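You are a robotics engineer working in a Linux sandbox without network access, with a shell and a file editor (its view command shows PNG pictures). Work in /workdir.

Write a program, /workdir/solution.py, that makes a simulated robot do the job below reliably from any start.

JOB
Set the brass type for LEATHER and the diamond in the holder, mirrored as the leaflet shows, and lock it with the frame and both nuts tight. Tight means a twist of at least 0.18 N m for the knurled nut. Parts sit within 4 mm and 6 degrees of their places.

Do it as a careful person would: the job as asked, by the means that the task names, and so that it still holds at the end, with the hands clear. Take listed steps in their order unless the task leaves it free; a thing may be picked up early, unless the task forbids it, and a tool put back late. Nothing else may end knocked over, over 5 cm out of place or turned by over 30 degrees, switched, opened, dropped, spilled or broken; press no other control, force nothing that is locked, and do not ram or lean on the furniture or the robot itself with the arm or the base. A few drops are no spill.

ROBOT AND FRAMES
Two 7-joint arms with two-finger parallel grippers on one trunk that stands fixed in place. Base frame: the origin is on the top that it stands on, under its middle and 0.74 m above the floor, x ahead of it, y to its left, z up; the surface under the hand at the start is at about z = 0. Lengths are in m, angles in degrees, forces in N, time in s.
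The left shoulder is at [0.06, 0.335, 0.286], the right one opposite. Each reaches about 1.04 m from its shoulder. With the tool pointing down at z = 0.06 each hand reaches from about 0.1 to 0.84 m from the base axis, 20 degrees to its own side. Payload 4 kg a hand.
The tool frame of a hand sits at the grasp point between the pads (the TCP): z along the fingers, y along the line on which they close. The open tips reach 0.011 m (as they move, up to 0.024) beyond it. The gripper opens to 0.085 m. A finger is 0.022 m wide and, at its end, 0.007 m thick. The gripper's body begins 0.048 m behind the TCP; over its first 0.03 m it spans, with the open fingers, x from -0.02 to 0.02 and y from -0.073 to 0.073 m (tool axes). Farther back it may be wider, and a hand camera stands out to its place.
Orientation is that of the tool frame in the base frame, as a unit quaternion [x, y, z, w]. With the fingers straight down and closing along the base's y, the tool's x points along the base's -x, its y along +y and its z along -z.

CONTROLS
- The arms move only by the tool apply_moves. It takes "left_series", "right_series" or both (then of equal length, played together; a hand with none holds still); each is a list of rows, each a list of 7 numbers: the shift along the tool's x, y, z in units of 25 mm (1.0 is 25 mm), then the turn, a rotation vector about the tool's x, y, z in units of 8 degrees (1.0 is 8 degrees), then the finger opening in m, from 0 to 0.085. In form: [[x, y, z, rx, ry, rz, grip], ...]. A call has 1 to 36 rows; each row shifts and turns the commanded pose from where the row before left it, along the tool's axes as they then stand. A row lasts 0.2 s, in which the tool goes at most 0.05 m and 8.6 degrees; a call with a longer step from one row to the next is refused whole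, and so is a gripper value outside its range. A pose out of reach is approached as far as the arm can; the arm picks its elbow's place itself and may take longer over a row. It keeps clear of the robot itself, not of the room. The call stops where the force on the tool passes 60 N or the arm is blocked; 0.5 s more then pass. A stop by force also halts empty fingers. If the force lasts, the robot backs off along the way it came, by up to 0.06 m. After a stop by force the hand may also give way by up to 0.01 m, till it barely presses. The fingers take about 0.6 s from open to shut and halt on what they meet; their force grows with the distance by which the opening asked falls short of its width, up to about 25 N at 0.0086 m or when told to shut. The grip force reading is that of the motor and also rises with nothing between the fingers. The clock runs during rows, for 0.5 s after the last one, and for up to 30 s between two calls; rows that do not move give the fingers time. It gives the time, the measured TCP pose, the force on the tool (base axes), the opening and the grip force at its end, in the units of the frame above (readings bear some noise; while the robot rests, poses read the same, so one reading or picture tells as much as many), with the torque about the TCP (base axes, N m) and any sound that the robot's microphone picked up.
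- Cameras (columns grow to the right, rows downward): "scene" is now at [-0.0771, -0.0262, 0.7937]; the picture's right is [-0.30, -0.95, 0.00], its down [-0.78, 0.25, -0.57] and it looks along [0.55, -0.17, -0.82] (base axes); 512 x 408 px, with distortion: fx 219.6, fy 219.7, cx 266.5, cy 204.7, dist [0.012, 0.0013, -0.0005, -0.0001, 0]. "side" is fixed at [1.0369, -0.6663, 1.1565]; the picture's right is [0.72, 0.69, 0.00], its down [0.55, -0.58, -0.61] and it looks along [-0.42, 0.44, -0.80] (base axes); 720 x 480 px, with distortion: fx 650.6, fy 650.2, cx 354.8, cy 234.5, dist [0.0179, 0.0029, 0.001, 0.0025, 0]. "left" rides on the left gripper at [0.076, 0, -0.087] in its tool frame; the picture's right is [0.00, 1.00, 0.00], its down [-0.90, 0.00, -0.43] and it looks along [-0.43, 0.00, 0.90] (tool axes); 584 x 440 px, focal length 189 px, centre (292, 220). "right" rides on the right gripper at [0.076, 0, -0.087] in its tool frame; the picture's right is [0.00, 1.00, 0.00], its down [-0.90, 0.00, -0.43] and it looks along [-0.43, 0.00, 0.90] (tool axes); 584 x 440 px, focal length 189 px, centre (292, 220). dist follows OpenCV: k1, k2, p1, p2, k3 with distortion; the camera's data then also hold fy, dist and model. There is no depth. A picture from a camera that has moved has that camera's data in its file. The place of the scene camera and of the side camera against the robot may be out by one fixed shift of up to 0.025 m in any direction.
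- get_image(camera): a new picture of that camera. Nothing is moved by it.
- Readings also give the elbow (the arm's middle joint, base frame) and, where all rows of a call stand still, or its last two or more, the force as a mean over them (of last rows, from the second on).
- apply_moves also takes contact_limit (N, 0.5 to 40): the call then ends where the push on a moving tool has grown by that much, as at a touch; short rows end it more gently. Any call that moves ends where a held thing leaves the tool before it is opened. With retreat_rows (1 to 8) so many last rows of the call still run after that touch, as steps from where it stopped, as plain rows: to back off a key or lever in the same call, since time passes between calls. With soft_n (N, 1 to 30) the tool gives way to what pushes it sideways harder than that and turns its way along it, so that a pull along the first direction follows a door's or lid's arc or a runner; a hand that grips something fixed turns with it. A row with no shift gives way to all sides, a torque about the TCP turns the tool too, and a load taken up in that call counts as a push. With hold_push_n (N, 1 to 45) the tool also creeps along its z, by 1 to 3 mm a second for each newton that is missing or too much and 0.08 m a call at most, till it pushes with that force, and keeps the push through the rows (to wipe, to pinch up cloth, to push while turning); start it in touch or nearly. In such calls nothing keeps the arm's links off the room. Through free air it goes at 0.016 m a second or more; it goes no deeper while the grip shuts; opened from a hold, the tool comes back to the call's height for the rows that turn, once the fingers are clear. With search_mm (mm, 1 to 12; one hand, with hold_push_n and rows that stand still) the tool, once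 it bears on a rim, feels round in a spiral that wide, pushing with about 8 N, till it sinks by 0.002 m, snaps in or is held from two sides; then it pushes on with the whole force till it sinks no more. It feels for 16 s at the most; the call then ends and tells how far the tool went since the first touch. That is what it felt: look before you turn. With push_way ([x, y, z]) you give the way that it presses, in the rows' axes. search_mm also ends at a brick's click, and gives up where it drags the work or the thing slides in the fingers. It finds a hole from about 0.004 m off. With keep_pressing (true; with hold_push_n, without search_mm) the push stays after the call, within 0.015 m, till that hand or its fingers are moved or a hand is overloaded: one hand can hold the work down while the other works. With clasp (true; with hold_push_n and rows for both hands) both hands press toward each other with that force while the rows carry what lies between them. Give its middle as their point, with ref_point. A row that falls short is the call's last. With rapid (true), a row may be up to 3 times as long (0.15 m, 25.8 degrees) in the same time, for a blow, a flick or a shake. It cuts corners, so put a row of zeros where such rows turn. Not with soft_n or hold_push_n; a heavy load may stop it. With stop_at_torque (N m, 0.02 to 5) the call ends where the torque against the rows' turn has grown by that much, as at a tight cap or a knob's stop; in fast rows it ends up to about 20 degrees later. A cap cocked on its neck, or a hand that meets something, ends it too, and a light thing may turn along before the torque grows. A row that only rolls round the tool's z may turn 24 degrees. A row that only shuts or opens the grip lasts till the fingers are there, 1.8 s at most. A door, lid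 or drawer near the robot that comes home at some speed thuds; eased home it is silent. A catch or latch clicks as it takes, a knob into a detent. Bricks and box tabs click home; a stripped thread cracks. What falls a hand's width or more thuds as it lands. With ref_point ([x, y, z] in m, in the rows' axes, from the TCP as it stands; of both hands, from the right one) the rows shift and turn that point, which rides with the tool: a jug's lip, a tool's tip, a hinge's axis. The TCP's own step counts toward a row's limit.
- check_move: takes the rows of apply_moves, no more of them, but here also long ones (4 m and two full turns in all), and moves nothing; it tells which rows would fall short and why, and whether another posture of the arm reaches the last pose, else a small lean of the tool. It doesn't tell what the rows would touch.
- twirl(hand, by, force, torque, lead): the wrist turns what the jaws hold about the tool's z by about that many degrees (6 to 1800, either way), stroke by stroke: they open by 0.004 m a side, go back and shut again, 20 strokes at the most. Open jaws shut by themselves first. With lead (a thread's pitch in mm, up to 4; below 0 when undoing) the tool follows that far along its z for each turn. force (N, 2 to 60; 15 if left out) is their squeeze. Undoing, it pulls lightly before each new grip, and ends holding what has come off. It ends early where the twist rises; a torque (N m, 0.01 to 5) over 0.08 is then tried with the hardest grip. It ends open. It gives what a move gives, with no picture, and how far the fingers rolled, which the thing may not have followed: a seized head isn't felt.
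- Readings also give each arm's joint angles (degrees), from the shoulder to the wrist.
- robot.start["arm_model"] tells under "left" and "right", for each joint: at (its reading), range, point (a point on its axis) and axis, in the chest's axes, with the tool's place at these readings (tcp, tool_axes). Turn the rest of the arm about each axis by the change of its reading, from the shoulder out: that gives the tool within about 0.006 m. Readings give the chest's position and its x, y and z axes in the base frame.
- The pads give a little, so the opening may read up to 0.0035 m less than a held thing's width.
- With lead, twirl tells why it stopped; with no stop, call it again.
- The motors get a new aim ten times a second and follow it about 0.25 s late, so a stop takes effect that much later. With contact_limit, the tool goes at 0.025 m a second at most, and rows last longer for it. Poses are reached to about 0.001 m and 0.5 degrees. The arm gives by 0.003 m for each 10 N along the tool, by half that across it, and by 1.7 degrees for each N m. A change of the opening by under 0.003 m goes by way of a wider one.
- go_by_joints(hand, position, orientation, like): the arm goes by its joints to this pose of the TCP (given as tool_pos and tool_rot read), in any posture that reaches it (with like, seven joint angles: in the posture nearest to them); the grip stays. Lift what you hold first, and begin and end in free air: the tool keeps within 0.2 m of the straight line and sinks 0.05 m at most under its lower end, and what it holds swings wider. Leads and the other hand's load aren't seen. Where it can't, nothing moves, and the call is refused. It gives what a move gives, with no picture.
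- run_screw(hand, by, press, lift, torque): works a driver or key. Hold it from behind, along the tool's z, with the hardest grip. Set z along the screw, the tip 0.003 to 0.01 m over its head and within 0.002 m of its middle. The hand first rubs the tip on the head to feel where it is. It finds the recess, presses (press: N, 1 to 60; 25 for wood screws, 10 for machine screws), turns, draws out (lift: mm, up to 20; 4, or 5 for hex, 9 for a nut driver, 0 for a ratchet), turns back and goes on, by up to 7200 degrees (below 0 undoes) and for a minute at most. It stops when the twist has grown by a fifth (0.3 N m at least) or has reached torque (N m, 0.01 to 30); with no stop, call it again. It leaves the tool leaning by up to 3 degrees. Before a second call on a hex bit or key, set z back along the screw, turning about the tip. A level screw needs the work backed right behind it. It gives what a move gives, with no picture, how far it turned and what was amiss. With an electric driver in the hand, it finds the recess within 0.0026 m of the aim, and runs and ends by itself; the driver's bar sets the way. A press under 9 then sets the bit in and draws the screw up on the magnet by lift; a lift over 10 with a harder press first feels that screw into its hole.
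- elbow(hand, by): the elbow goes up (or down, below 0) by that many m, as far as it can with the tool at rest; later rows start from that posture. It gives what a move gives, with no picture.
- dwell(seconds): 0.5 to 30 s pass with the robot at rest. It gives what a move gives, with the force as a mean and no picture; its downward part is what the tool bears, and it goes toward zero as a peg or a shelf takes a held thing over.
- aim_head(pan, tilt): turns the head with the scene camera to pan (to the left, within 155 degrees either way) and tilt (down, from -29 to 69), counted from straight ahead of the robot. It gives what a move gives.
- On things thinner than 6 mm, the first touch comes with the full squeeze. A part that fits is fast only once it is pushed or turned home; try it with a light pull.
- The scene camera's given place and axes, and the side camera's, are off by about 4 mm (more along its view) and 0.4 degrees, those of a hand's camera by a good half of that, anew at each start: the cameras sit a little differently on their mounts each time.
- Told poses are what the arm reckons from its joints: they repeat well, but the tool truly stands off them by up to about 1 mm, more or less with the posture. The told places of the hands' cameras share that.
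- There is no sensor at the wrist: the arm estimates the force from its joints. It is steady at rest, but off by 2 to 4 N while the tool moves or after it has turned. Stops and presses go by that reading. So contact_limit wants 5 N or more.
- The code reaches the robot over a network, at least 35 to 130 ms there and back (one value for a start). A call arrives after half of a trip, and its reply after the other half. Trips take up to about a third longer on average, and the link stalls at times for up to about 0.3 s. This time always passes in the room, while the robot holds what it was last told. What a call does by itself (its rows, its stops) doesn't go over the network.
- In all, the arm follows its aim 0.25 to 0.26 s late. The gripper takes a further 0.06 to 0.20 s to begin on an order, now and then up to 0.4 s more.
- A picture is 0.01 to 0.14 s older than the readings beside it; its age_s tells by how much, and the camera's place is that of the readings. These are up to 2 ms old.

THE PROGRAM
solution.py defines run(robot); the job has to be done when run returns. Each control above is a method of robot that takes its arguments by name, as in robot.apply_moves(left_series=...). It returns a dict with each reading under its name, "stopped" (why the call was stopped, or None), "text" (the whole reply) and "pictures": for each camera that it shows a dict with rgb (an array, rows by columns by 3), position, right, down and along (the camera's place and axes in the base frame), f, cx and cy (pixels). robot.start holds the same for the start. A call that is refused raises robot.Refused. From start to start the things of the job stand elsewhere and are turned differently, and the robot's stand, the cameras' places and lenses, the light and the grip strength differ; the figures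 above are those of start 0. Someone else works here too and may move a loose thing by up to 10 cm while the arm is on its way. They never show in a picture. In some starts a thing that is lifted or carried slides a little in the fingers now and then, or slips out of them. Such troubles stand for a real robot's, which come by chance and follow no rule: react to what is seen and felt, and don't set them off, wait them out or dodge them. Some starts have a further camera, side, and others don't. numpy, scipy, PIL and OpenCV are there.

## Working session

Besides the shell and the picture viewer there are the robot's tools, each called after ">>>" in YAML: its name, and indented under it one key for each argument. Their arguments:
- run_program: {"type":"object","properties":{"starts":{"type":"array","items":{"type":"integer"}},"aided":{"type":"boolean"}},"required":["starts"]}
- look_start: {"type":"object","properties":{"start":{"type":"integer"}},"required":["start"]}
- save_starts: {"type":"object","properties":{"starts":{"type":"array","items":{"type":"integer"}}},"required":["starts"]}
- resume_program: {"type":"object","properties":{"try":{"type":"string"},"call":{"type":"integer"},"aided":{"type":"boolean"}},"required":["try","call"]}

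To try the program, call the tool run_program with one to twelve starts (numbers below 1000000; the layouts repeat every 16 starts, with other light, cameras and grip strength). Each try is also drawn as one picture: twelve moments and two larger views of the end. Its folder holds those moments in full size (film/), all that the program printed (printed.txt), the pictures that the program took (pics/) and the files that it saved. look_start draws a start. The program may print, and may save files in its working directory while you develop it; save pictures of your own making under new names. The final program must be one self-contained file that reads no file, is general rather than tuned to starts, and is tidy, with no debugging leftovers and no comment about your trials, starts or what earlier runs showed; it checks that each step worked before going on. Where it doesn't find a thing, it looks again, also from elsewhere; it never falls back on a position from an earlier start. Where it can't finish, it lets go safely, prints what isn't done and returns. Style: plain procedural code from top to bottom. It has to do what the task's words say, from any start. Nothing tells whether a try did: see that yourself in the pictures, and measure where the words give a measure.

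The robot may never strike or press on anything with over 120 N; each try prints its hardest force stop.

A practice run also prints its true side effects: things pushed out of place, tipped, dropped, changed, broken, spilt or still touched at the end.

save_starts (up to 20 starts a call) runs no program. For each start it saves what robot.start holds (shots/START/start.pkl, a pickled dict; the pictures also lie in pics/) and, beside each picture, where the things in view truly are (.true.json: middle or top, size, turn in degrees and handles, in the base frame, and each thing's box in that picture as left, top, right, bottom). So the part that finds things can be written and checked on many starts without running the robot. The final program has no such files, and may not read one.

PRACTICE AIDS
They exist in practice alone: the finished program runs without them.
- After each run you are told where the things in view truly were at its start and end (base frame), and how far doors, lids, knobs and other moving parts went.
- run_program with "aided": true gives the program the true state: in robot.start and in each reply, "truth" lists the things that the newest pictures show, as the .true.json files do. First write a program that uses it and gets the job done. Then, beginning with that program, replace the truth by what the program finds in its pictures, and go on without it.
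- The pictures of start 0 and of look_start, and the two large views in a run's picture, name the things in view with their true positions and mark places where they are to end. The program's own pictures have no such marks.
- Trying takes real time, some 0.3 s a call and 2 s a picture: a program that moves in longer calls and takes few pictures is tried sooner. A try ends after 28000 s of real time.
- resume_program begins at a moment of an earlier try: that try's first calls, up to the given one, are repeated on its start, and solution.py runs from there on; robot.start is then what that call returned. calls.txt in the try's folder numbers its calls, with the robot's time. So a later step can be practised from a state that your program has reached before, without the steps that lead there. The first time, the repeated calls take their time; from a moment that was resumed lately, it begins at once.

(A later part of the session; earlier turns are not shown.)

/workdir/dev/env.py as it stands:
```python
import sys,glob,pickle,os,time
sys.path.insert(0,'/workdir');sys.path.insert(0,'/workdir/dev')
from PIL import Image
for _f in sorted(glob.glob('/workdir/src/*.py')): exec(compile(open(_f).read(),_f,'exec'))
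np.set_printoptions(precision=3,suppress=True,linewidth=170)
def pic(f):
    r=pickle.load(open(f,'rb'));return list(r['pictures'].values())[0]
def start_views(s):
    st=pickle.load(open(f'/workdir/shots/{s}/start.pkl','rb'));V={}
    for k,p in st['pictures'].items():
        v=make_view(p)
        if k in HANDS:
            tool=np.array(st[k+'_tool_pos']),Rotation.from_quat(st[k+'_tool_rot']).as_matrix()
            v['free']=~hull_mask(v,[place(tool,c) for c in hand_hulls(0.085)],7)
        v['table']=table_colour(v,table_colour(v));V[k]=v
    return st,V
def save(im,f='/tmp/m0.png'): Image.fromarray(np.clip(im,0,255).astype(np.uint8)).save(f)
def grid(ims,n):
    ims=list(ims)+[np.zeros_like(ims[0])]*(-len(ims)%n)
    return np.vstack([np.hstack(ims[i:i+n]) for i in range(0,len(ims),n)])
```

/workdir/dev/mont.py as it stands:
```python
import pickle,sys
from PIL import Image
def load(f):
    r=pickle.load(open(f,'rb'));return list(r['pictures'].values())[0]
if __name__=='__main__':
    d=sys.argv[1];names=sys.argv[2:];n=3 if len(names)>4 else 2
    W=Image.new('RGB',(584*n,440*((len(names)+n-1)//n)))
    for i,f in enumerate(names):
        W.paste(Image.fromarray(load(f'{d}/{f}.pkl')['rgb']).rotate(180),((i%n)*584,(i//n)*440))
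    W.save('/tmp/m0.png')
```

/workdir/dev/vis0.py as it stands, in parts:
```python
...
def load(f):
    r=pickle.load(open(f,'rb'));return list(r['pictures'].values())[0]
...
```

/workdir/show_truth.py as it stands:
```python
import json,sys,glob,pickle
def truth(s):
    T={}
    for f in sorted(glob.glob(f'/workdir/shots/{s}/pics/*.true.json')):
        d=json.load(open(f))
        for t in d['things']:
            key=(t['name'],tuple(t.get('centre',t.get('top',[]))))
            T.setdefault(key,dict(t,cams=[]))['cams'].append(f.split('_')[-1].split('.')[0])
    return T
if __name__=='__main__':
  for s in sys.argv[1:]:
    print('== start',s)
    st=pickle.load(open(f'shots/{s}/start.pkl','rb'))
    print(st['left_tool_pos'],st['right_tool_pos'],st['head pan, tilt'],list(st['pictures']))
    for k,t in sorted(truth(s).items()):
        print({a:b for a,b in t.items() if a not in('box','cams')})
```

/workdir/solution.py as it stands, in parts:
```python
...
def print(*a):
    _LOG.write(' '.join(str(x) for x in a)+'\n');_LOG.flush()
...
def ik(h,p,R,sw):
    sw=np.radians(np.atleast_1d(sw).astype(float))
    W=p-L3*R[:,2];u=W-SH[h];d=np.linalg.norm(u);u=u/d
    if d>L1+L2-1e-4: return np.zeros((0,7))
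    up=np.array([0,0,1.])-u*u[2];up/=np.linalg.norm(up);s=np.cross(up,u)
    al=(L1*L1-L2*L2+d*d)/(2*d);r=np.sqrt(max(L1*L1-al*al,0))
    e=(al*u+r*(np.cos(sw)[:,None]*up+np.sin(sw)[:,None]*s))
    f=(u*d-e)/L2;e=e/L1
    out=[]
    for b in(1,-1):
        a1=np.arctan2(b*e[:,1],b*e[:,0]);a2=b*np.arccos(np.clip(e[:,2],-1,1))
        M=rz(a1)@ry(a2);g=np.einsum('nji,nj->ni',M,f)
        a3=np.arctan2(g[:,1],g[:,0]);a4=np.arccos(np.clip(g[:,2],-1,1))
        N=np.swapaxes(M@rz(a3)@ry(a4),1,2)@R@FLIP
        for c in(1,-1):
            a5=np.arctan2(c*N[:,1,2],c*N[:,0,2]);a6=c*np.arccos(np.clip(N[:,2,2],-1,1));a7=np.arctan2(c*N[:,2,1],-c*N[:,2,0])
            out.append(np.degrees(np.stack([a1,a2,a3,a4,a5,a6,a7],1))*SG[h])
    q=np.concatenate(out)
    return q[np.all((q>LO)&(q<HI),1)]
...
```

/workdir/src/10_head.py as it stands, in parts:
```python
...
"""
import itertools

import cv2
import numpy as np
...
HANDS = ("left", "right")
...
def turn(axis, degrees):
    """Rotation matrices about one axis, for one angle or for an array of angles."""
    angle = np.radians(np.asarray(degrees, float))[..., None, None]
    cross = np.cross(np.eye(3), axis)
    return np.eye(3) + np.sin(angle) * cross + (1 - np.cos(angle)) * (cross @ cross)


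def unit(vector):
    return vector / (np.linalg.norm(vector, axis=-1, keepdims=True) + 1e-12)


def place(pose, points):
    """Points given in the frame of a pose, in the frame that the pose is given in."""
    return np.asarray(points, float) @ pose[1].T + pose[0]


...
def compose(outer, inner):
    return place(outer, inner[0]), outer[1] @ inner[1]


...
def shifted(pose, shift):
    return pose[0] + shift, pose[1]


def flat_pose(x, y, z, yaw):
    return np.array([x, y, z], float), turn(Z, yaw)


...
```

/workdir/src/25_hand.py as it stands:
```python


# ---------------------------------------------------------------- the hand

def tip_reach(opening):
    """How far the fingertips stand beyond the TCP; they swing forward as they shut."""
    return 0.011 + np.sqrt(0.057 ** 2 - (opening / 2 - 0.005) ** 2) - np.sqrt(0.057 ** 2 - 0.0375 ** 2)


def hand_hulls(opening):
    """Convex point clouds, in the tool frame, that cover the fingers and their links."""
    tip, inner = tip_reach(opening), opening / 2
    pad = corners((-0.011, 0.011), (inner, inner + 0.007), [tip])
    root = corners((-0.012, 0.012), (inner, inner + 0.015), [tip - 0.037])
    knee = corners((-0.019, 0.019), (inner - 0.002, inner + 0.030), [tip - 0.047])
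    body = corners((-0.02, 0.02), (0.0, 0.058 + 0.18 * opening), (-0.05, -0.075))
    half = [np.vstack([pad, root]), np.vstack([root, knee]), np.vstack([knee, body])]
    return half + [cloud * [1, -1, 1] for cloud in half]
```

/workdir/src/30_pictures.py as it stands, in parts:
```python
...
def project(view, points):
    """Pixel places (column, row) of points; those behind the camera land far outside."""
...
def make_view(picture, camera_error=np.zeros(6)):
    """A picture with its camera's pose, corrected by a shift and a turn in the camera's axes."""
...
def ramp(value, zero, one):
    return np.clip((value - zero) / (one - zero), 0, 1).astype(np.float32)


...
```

```bash
cd /workdir; python3 - <<'E'
import re
s=open('src/10_head.py').read()
s=s.replace("import itertools\n","import itertools\nfrom types import SimpleNamespace\n")
s+='''

def tool_down(yaw, lean=0):
    """The tool pointing down, its camera toward yaw; a lean above 0 lifts the camera's side."""
    return turn(Z, yaw) @ turn(Y, -lean) @ turn(X, 180)


def yaw_of(axes):
    return np.degrees(np.arctan2(axes[1, 0], axes[0, 0]))
'''
open('src/10_head.py','w').write(s)
s=open('src/25_hand.py').read()
s=s.replace('''the hand

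def tip_reach''','''the hand

CAMERA_MOUNT = np.array([0.076, 0.0, -0.087]), turn(Y, -25.48) @ turn(Z, 90)
WIDE_OPEN = 0.085


def tip_reach''')
s+='''

def hand_balls(opening):
    """Balls (x, y, z, radius), in the tool frame, that stand for the hand among obstacles."""
    tip, inner = tip_reach(opening), opening / 2
    finger = [(x, inner + y * (0.007 + 0.2 * back), tip - back, 0)
              for x in (-0.011, 0, 0.011) for y in (0, 1) for back in (0, 0.009, 0.018, 0.028)]
    finger += [(x, inner + 0.014, tip - 0.047, 0.015) for x in (-0.007, 0.007)]
    finger += [(0, 0.040 + 0.18 * opening, -0.06, 0.022), (0, 0.018, -0.068, 0.024)]
    body = [(0, 0, -0.11, 0.048), (-0.04, 0, -0.1, 0.032), (0.05, 0, -0.1, 0.025), (0.084, 0, -0.1, 0.024),
            (0.055, 0, -0.15, 0.04)]
    return np.vstack([finger, np.array(finger) * [1, -1, 1, 1], body])
'''
open('src/25_hand.py','w').write(s)
E
cat > src/40_arms.py <<'E'


# ---------------------------------------------------------------- the arms and what is in their way

SHOULDERS = {"left": np.array([0.06, 0.335, 0.2856]), "right": np.array([0.06, -0.335, 0.2856])}
JOINT_SIGNS = {"left": np.array([-1, 1, 1, 1, 1, 1, 1]), "right": np.array([1, 1, -1, 1, -1, 1, -1])}
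JOINT_LOW = np.array([-160, -110, -140, 16, -140, -110, -165])
JOINT_HIGH = np.array([160, 110, 140, 139, 140, 110, 165])
JOINT_LEVERS = np.array([0.9, 0.9, 0.6, 0.6, 0.3, 0.35, 0.12])
UPPER_ARM, FOREARM, WRIST_TO_TCP = 0.4208, 0.3143, 0.3095
SWIVELS = np.arange(-70, 71, 10)
ARM_GAP, TRAVEL_GAP, TRAVEL_FLOOR = 0.02, 0.015, 0.035


def arm_pose(hand, joints):
    """The elbow, the wrist and the tool's pose for joint angles, or for an array of them."""
    angles = np.moveaxis(joints * JOINT_SIGNS[hand], -1, 0)
    axes = turn(Z, angles[0]) @ turn(Y, angles[1])
    elbow = SHOULDERS[hand] + UPPER_ARM * axes[..., 2]
    axes = axes @ turn(Z, angles[2]) @ turn(Y, angles[3])
    wrist = elbow + FOREARM * axes[..., 2]
    axes = axes @ turn(Z, angles[4]) @ turn(Y, angles[5]) @ turn(Z, angles[6] + 180)
    return elbow, wrist, (wrist + WRIST_TO_TCP * axes[..., 2], axes)


def bearing(direction, sign):
    """The turns about z and then y that point the z axis along each direction."""
    return (np.degrees(np.arctan2(sign * direction[:, 1], sign * direction[:, 0])),
            sign * np.degrees(np.arccos(np.clip(direction[:, 2], -1, 1))))


def postures(hand, pose):
    """The joint angles for a tool pose, a row for each branch and swivel of the elbow, and which are usable."""
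    span = pose[0] - WRIST_TO_TCP * pose[1][:, 2] - SHOULDERS[hand]
    length, along = np.linalg.norm(span), unit(span)
    up = unit(Z - along * along[2])
    foot = (UPPER_ARM ** 2 - FOREARM ** 2 + length ** 2) / (2 * length)
    upper = foot * along + np.sqrt(max(UPPER_ARM ** 2 - foot ** 2, 0)) * (turn(along, SWIVELS) @ up)
    branches = []
    for shoulder_sign, wrist_sign in itertools.product((1, -1), repeat=2):
        first, second = bearing(unit(upper), shoulder_sign)
        axes = turn(Z, first) @ turn(Y, second)
        third, fourth = bearing(np.einsum("nji,nj->ni", axes, unit(span - upper)), 1)
        rest = np.swapaxes(axes @ turn(Z, third) @ turn(Y, fourth), 1, 2) @ pose[1]
        fifth, sixth = bearing(rest[:, :, 2], wrist_sign)
        seventh = np.degrees(np.arctan2(-wrist_sign * rest[:, 2, 1], wrist_sign * rest[:, 2, 0]))
        branches.append(np.stack([first, second, third, fourth, fifth, sixth, seventh], 1))
    joints = np.vstack(branches) * JOINT_SIGNS[hand]
    return joints, ((joints > JOINT_LOW) & (joints < JOINT_HIGH)).all(1)


def block(pose, low, high):
    """An obstacle: a box between two corners in the frame of a pose."""
    return place(pose, (np.array(low) + high) / 2), pose[1], (np.array(high) - low) / 2, 0.0


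def rod(start, end, radius):
    """An obstacle: all that lies within a radius of a line."""
    start, end = np.array(start, float), np.array(end, float)
    axes = Rotation.align_vectors([end - start], [Z])[0].as_matrix()
    return (start + end) / 2, axes, Z * np.linalg.norm(end - start) / 2, radius


def gaps(points, radii, obstacles):
    """For each group of balls (the last axis but one), the least distance to the obstacles."""
    centres, axes, halves, roundings = (np.array(column, np.float32) for column in zip(*obstacles))
    inside = points.astype(np.float32) @ np.hstack(axes) - np.einsum("ni,nij->nj", centres, axes).ravel()
    x, y, z = np.moveaxis((np.abs(inside) - halves.ravel()).reshape(*points.shape[:-1], -1, 3), -1, 0)
    outside = np.sqrt(np.maximum(x, 0) ** 2 + np.maximum(y, 0) ** 2 + np.maximum(z, 0) ** 2)
    distance = outside + np.minimum(np.maximum(np.maximum(x, y), z), 0) - roundings
    return (distance.min(-1) - radii).min(-1)


def robot_obstacles(job, hand):
    """The mast, the feet of both arms and the whole of the other arm."""
    other = HANDS[hand == "left"]
    elbow, wrist, tool = arm_pose(other, joints_of(job, other))
    return [rod((0, 0, -0.05), (0, 0, 0.02), 0.05), rod((0, 0, 0.09), (-0.2, 0, 0.8), 0.025),
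            block(flat_pose(0, 0, 0, 0), (-0.125, -0.04, 0.068), (0.07, 0.04, 0.102)),
            rod((-0.2, 0, 0.8), (-0.08, 0, 0.8), 0.09),
            rod(SHOULDERS[hand] * [1, 1, 0], SHOULDERS[hand], 0.052),
            rod(SHOULDERS[other] * [1, 1, 0], SHOULDERS[other], 0.065),
            rod(SHOULDERS[other], elbow, 0.07), rod(elbow, wrist, 0.065),
            rod(wrist, place(tool, (0, 0, -0.1)), 0.06), block(tool, (-0.065, -0.08, -0.18), (0.105, 0.08, 0.025))]


def obstacles_for(job, hand, ignore=None):
    things = [shape for thing in job.things if thing is not ignore for shape in thing_obstacles(thing)]
    return job.room + things + robot_obstacles(job, hand)


def arm_gaps(hand, joints, obstacles):
    elbow, wrist, tool = arm_pose(hand, joints)
    links = [(SHOULDERS[hand], elbow, (0.45, 0.6, 0.75, 0.9, 1)), (elbow, wrist, (0.2, 0.4, 0.6, 0.8, 1)),
             (wrist, tool[0], (0.18, 0.36, 0.5))]
    points = np.stack([start + (end - start) * share for start, end, shares in links for share in shares], -2)
    return gaps(points, np.array([0.058] * 4 + [0.066] + [0.055] * 5 + [0.045] * 3), obstacles)


def hand_gaps(tool, balls, obstacles):
    return gaps(balls[:, :3] @ np.swapaxes(tool[1], -1, -2) + tool[0][..., None, :], balls[:, 3], obstacles)


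def best_posture(job, hand, poses, obstacles):
    """The (cost, joint angles) at the first pose from which the arm passes through the others, or None."""
    first, usable = postures(hand, poses[0])
    cost = np.tile(np.abs(SWIVELS), 4) / 40 + np.abs(first - joints_of(job, hand)).max(1) / 100
    previous = first
    for pose in poses:
        joints, fits = postures(hand, pose)
        usable &= fits & (np.abs(joints - previous).max(1) < 45)
        if not usable.any():
            return None
        gap = arm_gaps(hand, joints[usable], obstacles)
        cost[usable] += 2 * ramp(gap, 0.07, ARM_GAP) / len(poses)
        cost += 3 * ramp(np.minimum(joints - JOINT_LOW, JOINT_HIGH - joints).min(1), 20, 0) / len(poses)
        cost += 2 * ramp(np.abs(joints[:, 5]), 25, 0) / len(poses)
        usable[usable] = gap > ARM_GAP
        previous = joints
    best = np.where(usable, cost, np.inf).argmin()
    return (cost[best], first[best]) if usable[best] else None


def find_route(job, hand, goal):
    """Postures, the goal last, between which the joints can turn evenly with nothing in the way, or None."""
    start, obstacles = joints_of(job, hand), obstacles_for(job, hand)
    balls = np.vstack([hand_balls(job.reading[hand + "_width"]), job.load[hand]])
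    floor = block(flat_pose(0, 0, 0, 0), (-3, -3, -1), (3, 3, TRAVEL_FLOOR))

    def room(joints):
        return np.minimum(hand_gaps(arm_pose(hand, joints)[2], balls, obstacles + [floor]),
                          arm_gaps(hand, joints, obstacles))

    def free(first, second):
        way = np.linspace(first, second, int(np.radians(np.abs(second - first)) @ JOINT_LEVERS / 0.025) + 3)
        return room(way[1::5]).min() > least and room(way).min() > least

    def length(route):
        return np.abs(np.diff([start] + route, axis=0)).max(1).sum()

    least = min(TRAVEL_GAP, room(np.array([start, goal])).min() - 0.003)
    if free(start, goal):
        return [goal]
    vias = []
    for end, rise in itertools.product((start, goal), (0.06, 0.15, 0.3)):
        joints, usable = postures(hand, shifted(arm_pose(hand, end)[2], rise * Z))
        vias += sorted(joints[usable], key=lambda via: np.abs(via - end).sum())[:1]
    draw = np.random.default_rng(0)
    scatter = draw.normal(0, 1, (150, 7)) * draw.uniform(8, 45, (150, 1))
    vias = np.clip(vias + list(start + draw.uniform(0, 1, (150, 1)) * (goal - start) + scatter), JOINT_LOW, JOINT_HIGH)
    vias = sorted(vias[room(vias) > 0.03], key=lambda via: length([via, goal]))
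    leaving, arriving = [], []
    for via in vias:
        leaves, arrives = free(start, via), free(via, goal)
        if leaves and arrives:
            return [via, goal]
        leaving += [via] * int(leaves)
        arriving += [via] * int(arrives)
    routes = sorted(([first, second, goal] for first in leaving for second in arriving), key=length)
    return next((route for route in routes[:300] if free(route[0], route[1])), None)
E
cat > src/45_moves.py <<'E'


# ---------------------------------------------------------------- moving

NO_LOAD = np.zeros((0, 4))


def joints_of(job, hand):
    return np.array(job.reading[hand + "_joint angles"], float)


def tool_pose(job, hand):
    return (np.array(job.reading[hand + "_tool_pos"], float),
            Rotation.from_quat(job.reading[hand + "_tool_rot"]).as_matrix())


def take_reading(job, hand, reply, aim):
    """Keep a reply and the pose that later rows start from; True if the call ran to its end."""
    job.reading = reply
    job.aim[hand] = tool_pose(job, hand) if reply["stopped"] or aim is None else aim
    return not reply["stopped"]


def glide(job, hand, pose, step=0.02, **options):
    """Move the tool along a straight line; True if nothing stopped it."""
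    start = job.aim[hand]
    spin = Rotation.from_matrix(start[1].T @ pose[1]).as_rotvec(degrees=True)
    count = min(int(max(np.linalg.norm(pose[0] - start[0]) / step, np.linalg.norm(spin) / 6)) + 1, 36)
    axes = start[1] @ Rotation.from_rotvec(np.outer(np.arange(count) / count, spin), degrees=True).as_matrix()
    rows = [[*shift, *(spin / count / 8), job.grip[hand]] for shift in (pose[0] - start[0]) @ axes / count / 0.025]
    return take_reading(job, hand, job.robot.apply_moves(**{hand + "_series": np.array(rows).tolist()}, **options), pose)


def set_grip(job, hand, opening):
    """Open or shut the fingers and give the opening that they come to."""
    job.grip[hand] = float(np.clip(opening, 0, WIDE_OPEN))
    glide(job, hand, job.aim[hand])
    return job.reading[hand + "_width"]


def legs(hand, start, goal):
    """A turn of the joints, cut into legs on which the tool keeps close to a straight line."""
    way = arm_pose(hand, np.linspace(start, goal, 15))[2][0]
    line = np.linspace(way[0], way[-1], 15)
    if np.linalg.norm(way - line, axis=1).max() < 0.12 and way[:, 2].min() > line[:, 2].min() - 0.025:
        return [goal]
    return legs(hand, start, (start + goal) / 2) + legs(hand, (start + goal) / 2, goal)


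def travel(job, hand, goal):
    """Take the arm through free air to a posture; True if it got there."""
    for via in find_route(job, hand, goal) or []:
        for joints in legs(hand, joints_of(job, hand), via):
            pose = arm_pose(hand, joints)[2]
            try:
                reply = job.robot.go_by_joints(hand=hand, position=pose[0].tolist(), like=joints.tolist(),
                                               orientation=Rotation.from_matrix(pose[1]).as_quat().tolist())
            except job.robot.Refused:
                return False
            if not take_reading(job, hand, reply, pose):
                return False
        if via is goal:
            return True
    return False


def park(job, hand):
    """Raise an arm over its own foot, out of the other arm's way."""
    choices = np.array([[swing, 10, 0, 45, 0, 40, 0] for swing in range(-30, 31, 10)], float)
    best = choices[(np.minimum(arm_gaps(hand, choices, job.room), 0.06) - 1e-4 * np.abs(choices[:, 0])).argmax()]
    return np.abs(joints_of(job, hand) - best).max() < 10 or travel(job, hand, best)
E
cat > build.sh <<'E'
#!/bin/bash
# usage: build.sh [dev files...]   (no args: the final program)
cd /workdir
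cat src/*.py "$@" > solution.py
python3 -m py_compile solution.py && wc -l solution.py
E
chmod +x build.sh
python3 show_truth.py 0 | cut -c1-230
```

```text
== start 0
[0.4429, 0.124, 0.3172] [0.474, -0.2668, 0.3088] [-17.6, 55.1] ['scene', 'right', 'left', 'side']
{'name': 'diamond type', 'centre': [0.389, 0.099, 0.012], 'size': [0.013, 0.025, 0.024], 'yaw': 61.0, 'tilt': 0, 'foot_top_z': [0.0, 0.024]}
{'name': 'knurled nut', 'centre': [0.665, 0.058, 0.012], 'size': [0.026, 0.026, 0.023], 'yaw': 111.0, 'tilt': 0, 'foot_top_z': [0.0, 0.023]}
{'name': 'knurled nut', 'centre': [0.903, 0.013, 0.021], 'size': [0.026, 0.026, 0.023], 'yaw': 6.0, 'tilt': 0, 'foot_top_z': [0.009, 0.032]}
{'name': 'leaflet', 'centre': [0.618, 0.264, 0.133], 'size': [0.42, 0.193, 0.265], 'yaw': -7.0, 'tilt': 0, 'foot_top_z': [0.0, 0.265]}
{'name': 'letter a type', 'centre': [0.164, 0.033, 0.021], 'size': [0.02, 0.025, 0.024], 'yaw': -6.0, 'tilt': 0, 'foot_top_z': [0.009, 0.033]}
{'name': 'letter e type', 'centre': [0.228, 0.167, 0.012], 'size': [0.016, 0.025, 0.024], 'yaw': -50.0, 'tilt': 0, 'foot_top_z': [0.0, 0.024]}
{'name': 'letter e type', 'centre': [0.267, -0.296, 0.012], 'size': [0.016, 0.025, 0.024], 'yaw': -114.0, 'tilt': 0, 'foot_top_z': [0.0, 0.024]}
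{'name': 'letter h type', 'centre': [0.49, -0.122, 0.012], 'size': [0.019, 0.025, 0.024], 'yaw': -7.0, 'tilt': 0, 'foot_top_z': [0.0, 0.024]}
{'name': 'letter l type', 'centre': [0.457, 0.032, 0.012], 'size': [0.015, 0.025, 0.024], 'yaw': -116.0, 'tilt': 0, 'foot_top_z': [0.0, 0.024]}
{'name': 'letter n type', 'centre': [0.174, -0.074, 0.021], 'size': [0.022, 0.025, 0.024], 'yaw': -2.0, 'tilt': 0, 'foot_top_z': [0.009, 0.033]}
{'name': 'letter r type', 'centre': [0.316, -0.138, 0.012], 'size': [0.021, 0.025, 0.024], 'yaw': -178.0, 'tilt': 0, 'foot_top_z': [0.0, 0.024]}
{'name': 'letter t type', 'centre': [0.472, -0.179, 0.012], 'size': [0.017, 0.025, 0.024], 'yaw': 156.0, 'tilt': 0, 'foot_top_z': [0.0, 0.024]}
{'name': 'locking frame', 'centre': [0.806, -0.092, 0.024], 'size': [0.244, 0.044, 0.005], 'yaw': 98.0, 'tilt': 0, 'foot_top_z': [0.021, 0.026]}
{'name': 'type board', 'centre': [0.2, -0.012, 0.005], 'size': [0.22, 0.19, 0.009], 'yaw': 0.0, 'tilt': 0, 'foot_top_z': [0.0, 0.009]}
```

```bash
cd /workdir; cat > dev/log0.py <<'E'


import pickle as _pickle, time as _time
np.set_printoptions(precision=4,suppress=True,linewidth=200)
_LOG=open('log.txt','w')
def log(*a):
    _LOG.write(' '.join(str(x) for x in a)+'\n');_LOG.flush()
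def snap(job,cam,name):
    r=job.robot.get_image(camera=cam)
    r['reading']={k:v for k,v in job.reading.items() if k not in('pictures','text')}
    _pickle.dump(r,open(f'{name}.pkl','wb'))
    return r
def show(job,hand,tag):
    t=tool_pose(job,hand);a=job.aim[hand];r=job.reading
    log(tag,'t',r['time_s'],'pos',(t[0]*1000).round(1),'err',((t[0]-a[0])*1000).round(1),Rotation.from_matrix(t[1]@a[1].T).as_rotvec(degrees=True).round(1),'F',r[hand+'_wrist_force'],'T',r[hand+'_wrist_torque'],'w',r[hand+'_width'],r[hand+'_finger_force'],'stop',r['stopped'])
E
cat > dev/x0.py <<'E'
WIDTH=dict(L=.015,E=.016,A=.020,T=.017,H=.019,R=.021,D=.013,F=.014,N=.022)
def thing_obstacles(t): return [block(t.pose,-t.half,t.half)]
def kind_of(n):
    return n.split()[1].upper() if n.startswith('letter') else {'diamond type':'D','knurled nut':'nut','locking frame':'frame'}.get(n,n)
def setup(robot,holder=None):
    job=SimpleNamespace(robot=robot,reading=robot.start,aim={},grip={h:0.085 for h in HANDS},load={h:NO_LOAD for h in HANDS},things=[],room=[])
    for h in HANDS: job.aim[h]=tool_pose(job,h)
    job.holder=flat_pose(0.5059,-0.0421,0,-0.24)
    lf=flat_pose(0.618,0.264,0,-7);lf=compose(lf,flat_pose(0,-0.0965,0,0));job.leaflet=lf
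    job.room=[block(job.holder,(-3,-3,-1),(3,3,0)),block(job.holder,(-3,0.46,0),(3,3,3)),
      block((lf[0],lf[1]@turn(X,-27)),(-0.215,-0.003,0),(0.215,0.02,0.30)),block(lf,(-0.215,0.13,0),(0.215,0.2,0.265)),
      block(job.holder,(-0.155,-0.04,0),(0.155,0.04,0.012)),block(job.holder,(-0.131,-0.024,0),(0.131,0.024,0.031))]+[rod(place(job.holder,(x,0,0.03)),place(job.holder,(x,0,0.047)),0.003) for x in(-.1055,.1055)]
    for t in robot.start.get('truth',[]):
        if t['name']=='leaflet': continue
        job.things.append(SimpleNamespace(kind=kind_of(t['name']),pose=flat_pose(*t['centre'],t['yaw']),half=np.array(t['size'])/2))
    return job
def go(job,hand,options,ignore=None,margin=0.002,opening=None):
    """options: list of pose lists"""
    obs=obstacles_for(job,hand,ignore);best=None
    balls=hand_balls(job.reading[hand+'_width'] if opening is None else opening)
    for poses in options:
        if min(hand_gaps(p,balls,obs) for p in poses)<margin: continue
        b=best_posture(job,hand,poses,obs)
        if b and (best is None or b[0]<best[0]): best=(b[0],b[1],poses)
    if best is None: log('no posture');return None
    ok=travel(job,hand,best[1]);log('go',ok,best[1].round(),joints_of(job,hand),job.reading['time_s'])
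    return best[2] if ok else None
E
cat > dev/e5.py <<'E'
def run(robot):
    job=setup(robot);H='right';log(robot.start['truth'])
    log('park',park(job,'left'),joints_of(job,'left'),job.reading['time_s'])
    p=np.array([0.40,-0.26,0.07])
    go(job,H,[[(p,tool_down(0))]])
    for w in (0.0,0.02,0.044,0.07):
        set_grip(job,H,w);z=tip_reach(w)
        glide(job,H,(np.r_[p[:2],z+0.008],tool_down(0)));show(job,H,f'above {w} {z}')
        glide(job,H,(np.r_[p[:2],z-0.012],tool_down(0)),step=0.001,contact_limit=6);show(job,H,'touch');log(job.reading['text'][:400])
        job.reading=robot.dwell(seconds=0.5);show(job,H,'dwell')
        snap(job,H,f'touch{int(w*1000)}')
        glide(job,H,(p,tool_down(0)))
    set_grip(job,H,0.03)
    # leaflet
    sheet=job.leaflet[0],job.leaflet[1]@turn(X,-27)
    for k,(tgt,d) in enumerate([((0.135,0,0.045),0.14),((0.0,0,0.05),0.14),((0.0,0,0.13),0.14)]):
        opts=[]
        for az in (60,75,90,105,120):
          for lean in (20,35,50,65):
           for flip in (0,):
            R=tool_down(az,lean)
            for dd in (d-0.095,d-0.085,):
                P=place(sheet,tgt)-R@np.array([0.05,0,dd]);opts.append([(P,R)])
        opts=[o for o in opts if o[0][1][:,2]@sheet[1][:,1]>0.9]
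        if go(job,H,opts,margin=0.012): snap(job,H,f'leaf{k}')
    i=0
    for t in sorted(job.things,key=lambda t:np.arctan2(t.pose[0][1]+0.335,t.pose[0][0])):
        if t.kind not in WIDTH and t.kind!='nut': continue
        if t.pose[0][0]>0.8: continue
        opts=[]
        for yaw in range(0,360,90):
            R=tool_down(yaw_of(t.pose[1])+yaw);P=np.r_[t.pose[0][:2],t.pose[0][2]+0.02]-R[:,0]*0.07
            opts.append([(P+0.05*Z,R),(P,R)])
        ps=go(job,H,opts,margin=0.004)
        if ps:
            glide(job,H,ps[1]);snap(job,H,f'top_{t.kind}{i}')
            P=ps[1][0]+ps[1][1][:,0]*0.07+0.02*Z
            glide(job,H,ps[0]);glide(job,H,(P,ps[0][1]));snap(job,H,f'obl_{t.kind}{i}');glide(job,H,shifted(job.aim[H],0.03*Z));i+=1
    log('end',job.reading['time_s'])
E
cat > dev/fake.py <<'E'
from env import *
from show_truth import truth
class Fake:
    class Refused(Exception): pass
    def __init__(s,n):
        s.start=pickle.load(open(f'/workdir/shots/{n}/start.pkl','rb'));s.start['truth']=list(truth(n).values())
        s.q={h:np.array(s.start[h+'_joint angles'],float) for h in HANDS};s.w={h:.085 for h in HANDS};s.t=0;s.pose={h:arm_pose(h,s.q[h])[2] for h in HANDS}
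    def r(s):
        d=dict(stopped=None,text='',time_s=round(s.t,1),pictures={})
        for h in HANDS:
            p=s.pose[h]
            d.update({h+'_tool_pos':p[0],h+'_tool_rot':Rotation.from_matrix(p[1]).as_quat(),h+'_joint angles':s.q[h].round(1),h+'_width':s.w[h],h+'_wrist_force':[0,0,0],h+'_wrist_torque':[0,0,0],h+'_finger_force':0})
        return d
    def go_by_joints(s,hand,position,orientation,like):
        s.t+=0.8+np.abs(s.q[hand]-like).max()/20;s.q[hand]=np.array(like);s.pose[hand]=arm_pose(hand,s.q[hand])[2];return s.r()
    def apply_moves(s,**k):
        for h in HANDS:
            for row in k.get(h+'_series',[]):
                s.pose[h]=compose(s.pose[h],(np.array(row[:3])*.025,Rotation.from_rotvec(np.array(row[3:6])*8,degrees=True).as_matrix()));s.w[h]=row[6];s.t+=.2
                J,u=postures(h,s.pose[h]);s.q[h]=J[np.abs(J-s.q[h]).sum(1).argmin()]
        s.t+=.5;return s.r()
    def dwell(s,seconds): return s.r()
    def get_image(s,camera): return dict(pictures={})
E
cat > dev/t_fake.py <<'E'
import os,sys;os.makedirs('/tmp/fk',exist_ok=True)
src=open('/workdir/solution.py').read()
from fake import Fake,time
os.chdir('/tmp/fk');G={};exec(compile(src,'solution.py','exec'),G)
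t=time.time();G['run'](Fake(int(sys.argv[1])));print('cpu',time.time()-t)
E
./build.sh dev/log0.py dev/x0.py dev/e5.py; cd dev; python3 t_fake.py 0; grep -v "^above\|^touch\|^dwell\|^$\|^\[{" /tmp/fk/log.txt | cut -c1-200
```

```text
560 solution.py
cpu 0.6381795406341553
park True [30. 10.  0. 45.  0. 40.  0.] 7.6
go True [ 12.  28.  -0. 123.   0.  28. -12.] [ 12.4  28.3  -0.  123.5   0.   28.3 -12.4] 16.1
go True [ 19.  69.  -0.  60. 110. -42. -72.] [ 18.9  69.2  -0.   60.1 109.6 -42.4 -72.1] 53.9
go True [ 26.  58.  -0.  91.  81. -36. -42.] [ 25.7  57.9  -0.   90.8  80.9 -36.1 -42. ] 56.2
go True [ 26.  59.   0.  92.  65. -49. -29.] [ 25.7  59.3   0.   91.9  65.4 -49.1 -28.8] 57.8
go True [ 46.  32.  60. 136. 130. -37.  29.] [ 46.4  32.4  60.3 136.3 130.1 -37.5  28.9] 63.0
go True [ 15.  39.  -0.  95.  -0.  46. 141.] [ 15.   39.4  -0.   94.7  -0.   45.8 141. ] 75.3
go True [ 14.  45. -14.  84.  12.  52. 141.] [ 14.2  44.9 -14.   84.2  12.4  52.4 141.1] 81.6
go True [ 34.  59.   0.  52.  -0.  69. -13.] [ 34.3  58.7   0.   52.3  -0.   69.  -13.3] 95.0
go True [ 17.  31. -19. 117.  17.  35. 134.] [ 17.5  30.6 -19.2 116.6  16.8  35.4 134. ] 108.3
go True [ 71.  67.  67.  67. 120. -80.  52.] [ 71.3  67.5  67.5  67.1 119.9 -79.8  52.5] 119.8
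go True [52. 38. -0. 98.  0. 44.  9.] [51.6 37.8 -0.  98.4  0.  43.8  9.4] 132.9
go True [  87.   27.   21.  122.  -17.   34. -145.] [  86.7   26.9   21.4  121.8  -17.1   34.1 -145.1] 145.8
go True [ 76.  37.   0.  99.   0.  43. -36.] [ 75.9  37.4   0.   99.3   0.   43.3 -35.9] 156.0
go True [ 64.  30.  -0. 113.   0.  37. 110.] [ 64.3  29.9  -0.  112.8   0.   37.3 109.7] 168.3
end 172.7
```

>>> run_program:
  starts: [0]
  aided: true

```text
start 0: the program ran to its end; ended at 175 s after 110 calls; force stops 0; side effects: none; picture: runs/009_start0/film.png
truly, at the start (base frame, m): letter l type middle [0.457, 0.032, 0.012], turned -116.0 degrees; letter e type middle [0.267, -0.296, 0.012], turned -114.0 degrees; letter a type middle [0.164, 0.033, 0.021], turned -6.0 degrees; letter t type middle [0.472, -0.179, 0.012], turned 156.0 degrees; letter h type middle [0.49, -0.122, 0.012], turned -7.0 degrees; letter e type middle [0.228, 0.167, 0.012], turned -50.0 degrees; letter r type middle [0.316, -0.138, 0.012], turned -178.0 degrees; diamond type middle [0.389, 0.099, 0.012], turned 61.0 degrees; locking frame middle [0.806, -0.092, 0.024], turned 98.0 degrees; knurled nut middle [0.665, 0.058, 0.012], turned 111.0 degrees; knurled nut middle [0.903, 0.013, 0.021], turned 6.0 degrees; leaflet middle [0.618, 0.264, 0.133], turned -7.0 degrees; type board middle [0.2, -0.012, 0.005], turned 0.0 degrees; letter n type middle [0.174, -0.074, 0.021], turned -2.0 degrees
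truly, at the end (base frame, m): letter l type middle [0.457, 0.032, 0.012], turned -116.0 degrees; letter e type middle [0.267, -0.296, 0.012], turned -114.0 degrees; letter a type middle [0.164, 0.033, 0.021], turned -6.0 degrees; letter t type middle [0.38, -0.135, 0.012], turned 159.0 degrees; letter h type middle [0.49, -0.122, 0.012], turned -7.0 degrees; letter e type middle [0.228, 0.167, 0.012], turned -50.0 degrees; letter r type middle [0.316, -0.138, 0.012], turned -178.0 degrees; diamond type middle [0.389, 0.099, 0.012], turned 61.0 degrees; locking frame middle [0.806, -0.092, 0.024], turned 98.0 degrees; knurled nut middle [0.665, 0.058, 0.012], turned 111.0 degrees; knurled nut middle [0.903, 0.013, 0.021], turned 6.0 degrees; letter f type middle [0.122, -0.012, 0.021], turned 5.0 degrees; type board middle [0.2, -0.012, 0.005], turned 0.0 degrees; letter n type middle [0.174, -0.074, 0.021], turned -2.0 degrees; tape measure middle [-0.12, 0.373, 0.033], turned 15.0 degrees
```

```bash
cd /workdir; grep -v "^\[{" runs/009_start0/log.txt | cut -c1-260; ls runs/009_start0/; python3 dev/mont.py runs/009_start0 leaf0 leaf1 leaf2 touch20
```

```text
park True [26.8  9.7 -3.1 45.4 -0.4 40.   1. ] 7.6
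go True [ 12.  28.  -0. 123.   0.  28. -12.] [ 10.3  28.3  -1.  123.5   0.3  28.3 -11.5] 15.9
above 0.0 0.02485301420255101 t 18.2 pos [ 400.1 -260.    32.2] err [ 0.1  0.  -0.7] [0.1 0.  0.1] F [3.9, -2.2, 2.7] T [-0.04, 0.55, 0.38] w 0.0 19.0 stop None
touch t 21.3 pos [ 400.3 -260.    23.6] err [0. 0. 0.] [0. 0. 0.] F [0.0, 0.7, 1.3] T [0.0, 0.08, 0.13] w 0.0 18.4 stop stopped in row 13 (right hand): the force on the tool changed by as much as was asked; the commanded pose now lies on the row's line, as far
time_s: 21.3
left_tool_pos: [0.613, 0.0154, 0.8529]
left_tool_rot: [0.712, -0.193, 0.652, 0.175]
left_wrist_force: [2.3, -1.7, -5.2]
left_wrist_torque: [-0.25, -0.36, 0.13]
left_width: 0.0853
left_finger_force: 0.0
left_joint angles: [26.8, 9.7, -3.1, 45.5, -0.4, 40.0, 1.0]
left_elbow: [0.1249, 0.3028, 0.701]
right_tool_pos: [0.4003, -0.26, 0.0236]
right_tool_rot: [1.0, 0.001, 0.001, -0.001]
right
dwell t 22.4 pos [ 400.4 -260.    23.7] err [0.1 0.  0.1] [ 0.  -0.1 -0. ] F [-0.1, 0.8, 1.3] T [-0.04, 0.07, 0.12] w 0.0 19.2 stop None
above 0.02 0.02485301420255101 t 25.6 pos [ 399.5 -259.6   32.4] err [-0.5  0.4 -0.5] [-0.2  0.3  0.1] F [0.6, 0.9, 2.1] T [-0.08, 0.1, 0.23] w 0.0201 0.1 stop None
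touch t 28.7 pos [ 399.4 -259.9   23.9] err [0. 0. 0.] [0. 0. 0.] F [-0.4, -1.1, -0.5] T [0.23, -0.04, -0.2] w 0.0201 0.2 stop stopped in row 13 (right hand): the force on the tool changed by as much as was asked; the commanded pose now lies on the row's line,
time_s: 28.7
left_tool_pos: [0.613, 0.0154, 0.8528]
left_tool_rot: [0.712, -0.193, 0.652, 0.175]
left_wrist_force: [-0.1, 0.1, -3.8]
left_wrist_torque: [-0.19, -0.33, 0.05]
left_width: 0.0853
left_finger_force: 0.0
left_joint angles: [26.8, 9.7, -3.1, 45.5, -0.4, 40.0, 1.0]
left_elbow: [0.1249, 0.3028, 0.701]
right_tool_pos: [0.3994, -0.2599, 0.0239]
right_tool_rot: [1.0, 0.001, -0.002, 0.002]
rig
dwell t 29.7 pos [ 399.4 -259.9   23.9] err [0. 0. 0.] [0. 0. 0.] F [-0.7, -0.9, -0.6] T [0.19, -0.05, -0.16] w 0.0201 0.1 stop None
above 0.044 0.022478617971179213 t 33.0 pos [ 400.  -260.4   30.3] err [ 0.  -0.4 -0.2] [ 0.2 -0.1 -0.3] F [0.1, -1.5, -1.8] T [0.16, -0.01, 0.06] w 0.044 0.1 stop None
touch t 36.0 pos [ 400.1 -260.4   21.7] err [0. 0. 0.] [0. 0. 0.] F [0.4, 1.0, 0.8] T [0.01, -0.08, -0.2] w 0.044 0.0 stop stopped in row 12 (right hand): the force on the tool changed by as much as was asked; the commanded pose now lies on the row's line, as 
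time_s: 36.0
left_tool_pos: [0.613, 0.0154, 0.8528]
left_tool_rot: [0.712, -0.193, 0.652, 0.175]
left_wrist_force: [0.3, -0.2, -5.0]
left_wrist_torque: [-0.23, -0.35, 0.07]
left_width: 0.0853
left_finger_force: 0.1
left_joint angles: [26.8, 9.7, -3.1, 45.5, -0.4, 40.0, 1.0]
left_elbow: [0.1249, 0.3028, 0.701]
right_tool_pos: [0.4001, -0.2604, 0.0217]
right_tool_rot: [1.0, -0.003, 0.002, -0.002]
ri
dwell t 37.0 pos [ 400.3 -260.4   21.8] err [0.2 0.  0.1] [0. 0. 0.] F [0.4, 0.4, 1.1] T [0.07, -0.05, -0.17] w 0.044 0.2 stop None
above 0.07 0.01653921920044797 t 40.3 pos [ 400.1 -259.6   23.9] err [ 0.1  0.4 -0.6] [-0.1  0.3  0.2] F [0.4, 1.6, 0.1] T [-0.24, -0.12, -0.14] w 0.0701 0.1 stop None
touch t 43.2 pos [ 399.8 -259.8   16.2] err [0. 0. 0.] [0. 0. 0.] F [-1.1, -1.1, 1.5] T [0.23, -0.06, -0.11] w 0.0701 0.1 stop stopped in row 12 (right hand): the force on the tool changed by as much as was asked; the commanded pose now lies on the row's line,
time_s: 43.2
left_tool_pos: [0.613, 0.0154, 0.8529]
left_tool_rot: [0.712, -0.193, 0.652, 0.175]
left_wrist_force: [1.9, -0.6, -5.7]
left_wrist_torque: [-0.44, -0.48, 0.05]
left_width: 0.0853
left_finger_force: 0.0
left_joint angles: [26.8, 9.7, -3.1, 45.5, -0.4, 40.0, 1.0]
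left_elbow: [0.1249, 0.3028, 0.701]
right_tool_pos: [0.3998, -0.2598, 0.0162]
right_tool_rot: [1.0, 0.002, -0.003, 0.001]
rig
dwell t 44.3 pos [ 399.9 -259.7   16.2] err [0.1 0.1 0. ] [0. 0. 0.] F [-1.2, -0.9, 1.3] T [0.26, -0.08, -0.07] w 0.0701 0.7 stop None
go True [ 19.  69.  -0.  60. 110. -42. -72.] [ 18.7  68.9   0.8  60.9 108.4 -43.  -70.9] 53.5
go True [ 26.  58.  -0.  91.  81. -36. -42.] [ 23.5  57.9  -2.5  91.2  81.9 -35.  -40.9] 55.9
go True [ 26.  59.   0.  92.  65. -49. -29.] [ 26.2  59.1   1.9  92.2  65.8 -50.4 -29.6] 57.5
go True [ 46.  32.  60. 136. 130. -37.  29.] [ 45.8  29.7  60.8 137.9 132.3 -36.2  29. ] 62.4
go True [ 15.  39.  -0.  95.  -0.  46. 141.] [ 13.5  39.3  -1.4  95.    1.4  45.6 140.2] 76.7
go True [ 14.  45. -14.  84.  12.  52. 141.] [ 12.6  45.5 -15.6  83.9  13.8  52.6 140.6] 83.0
go True [ 34.  59.   0.  52.  -0.  69. -13.] [ 33.4  58.5  -1.2  52.8   1.3  68.9 -13.4] 96.7
go True [ 17.  31. -19. 117.  17.  35. 134.] [ 16.8  31.  -19.4 116.6  17.6  35.2 134. ] 110.2
go True [ 71.  67.  67.  67. 120. -80.  52.] [ 71.9  64.9  65.7  69.4 122.7 -78.6  52.5] 122.0
go True [52. 38. -0. 98.  0. 44.  9.] [50.9 37.4 -0.3 99.2  0.2 43.4  9.7] 134.5
go True [  87.   27.   21.  122.  -17.   34. -145.] [  88.5   26.    24.   123.5  -18.4   33.7 -143. ] 147.6
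go True [ 76.  37.   0.  99.   0.  43. -36.] [ 75.1  37.1  -1.  100.    1.1  43.2 -36.7] 158.2
go True [ 64.  30.  -0. 113.   0.  37. 110.] [ 60.9  29.6  -3.8 113.6   3.   36.8 107.4] 170.6
end 175.3
calls.txt
film
film.png
leaf0.pkl
leaf1.pkl
leaf2.pkl
log.txt
obl_A9.pkl
obl_D6.pkl
obl_E0.pkl
obl_E8.pkl
obl_H2.pkl
obl_L5.pkl
obl_N7.pkl
obl_R4.pkl
obl_T1.pkl
obl_nut3.pkl
pics
printed.txt
solution.py
top_A9.pkl
top_D6.pkl
top_E0.pkl
top_E8.pkl
top_H2.pkl
top_L5.pkl
top_N7.pkl
top_R4.pkl
top_T1.pkl
top_nut3.pkl
touch0.pkl
touch20.pkl
touch44.pkl
touch70.pkl
```

View /tmp/m0.png

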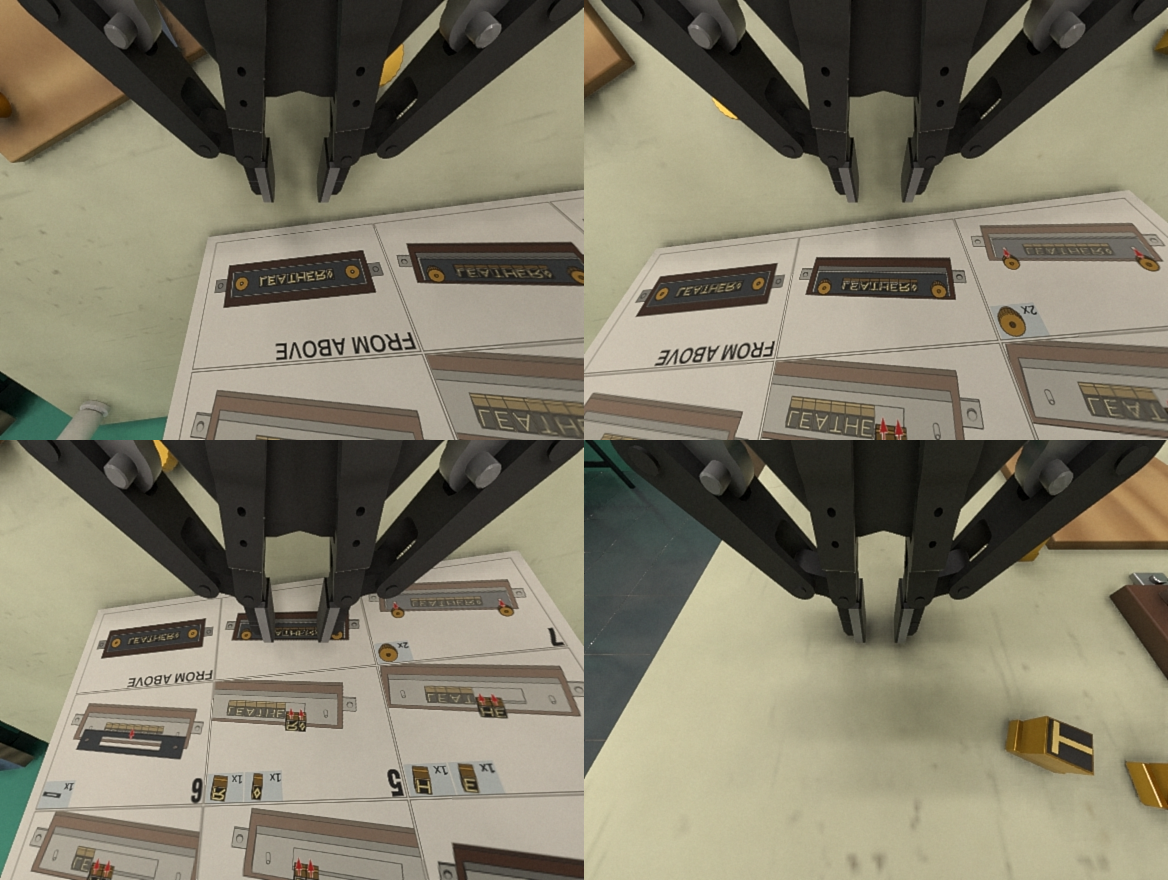

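```bash
cd /workdir; sed -i 's/    return 0.011 + np.sqrt(0.057 \*\* 2 - (opening \/ 2 - 0.005) \*\* 2) - np.sqrt(0.057 \*\* 2 - 0.0375 \*\* 2)/    return 0.024 - 0.94 * (0.057 - np.sqrt(0.057 ** 2 - (opening \/ 2 - 0.005) ** 2))/' src/25_hand.py; grep -n "0.057" src/25_hand.py
cd dev; cat >> env.py <<'E'
ERR0=np.r_[np.array([2.16,.75,-1.54])/1000,np.radians([0,.23,.05])]
def ortho(v,pose,w,h,res):
    u=(np.arange(w)-(w-1)/2)*res;t=-(np.arange(h)-(h-1)/2)*res
    P=place(pose,np.stack(np.meshgrid(u,t,[0.]),-1)[:,:,0]);uv=project(v,P).astype(np.float32)
    return cv2.remap(v['rgb'],uv[...,0],uv[...,1],cv2.INTER_CUBIC)
E
cat > t1.py <<'E'
from env import *
lf=compose(flat_pose(0.618,0.264,0,-7),flat_pose(0,-0.0965,0,0));sheet=lf[0],lf[1]@turn(X,63)
ims=[]
for f,c in(('leaf0',(0.135,0.05,0)),('leaf1',(0.0,0.05,0)),('leaf2',(0.0,0.13,0))):
    v=make_view(pic(f'../runs/009_start0/{f}.pkl'),ERR0)
    ims.append(ortho(v,(place(sheet,c),sheet[1]),1400,500 if f!='leaf0' else 500,1e-4)*1.3)
save(np.vstack(ims))
E
python3 t1.py
```

```text
11:    return 0.024 - 0.94 * (0.057 - np.sqrt(0.057 ** 2 - (opening / 2 - 0.005) ** 2))
```

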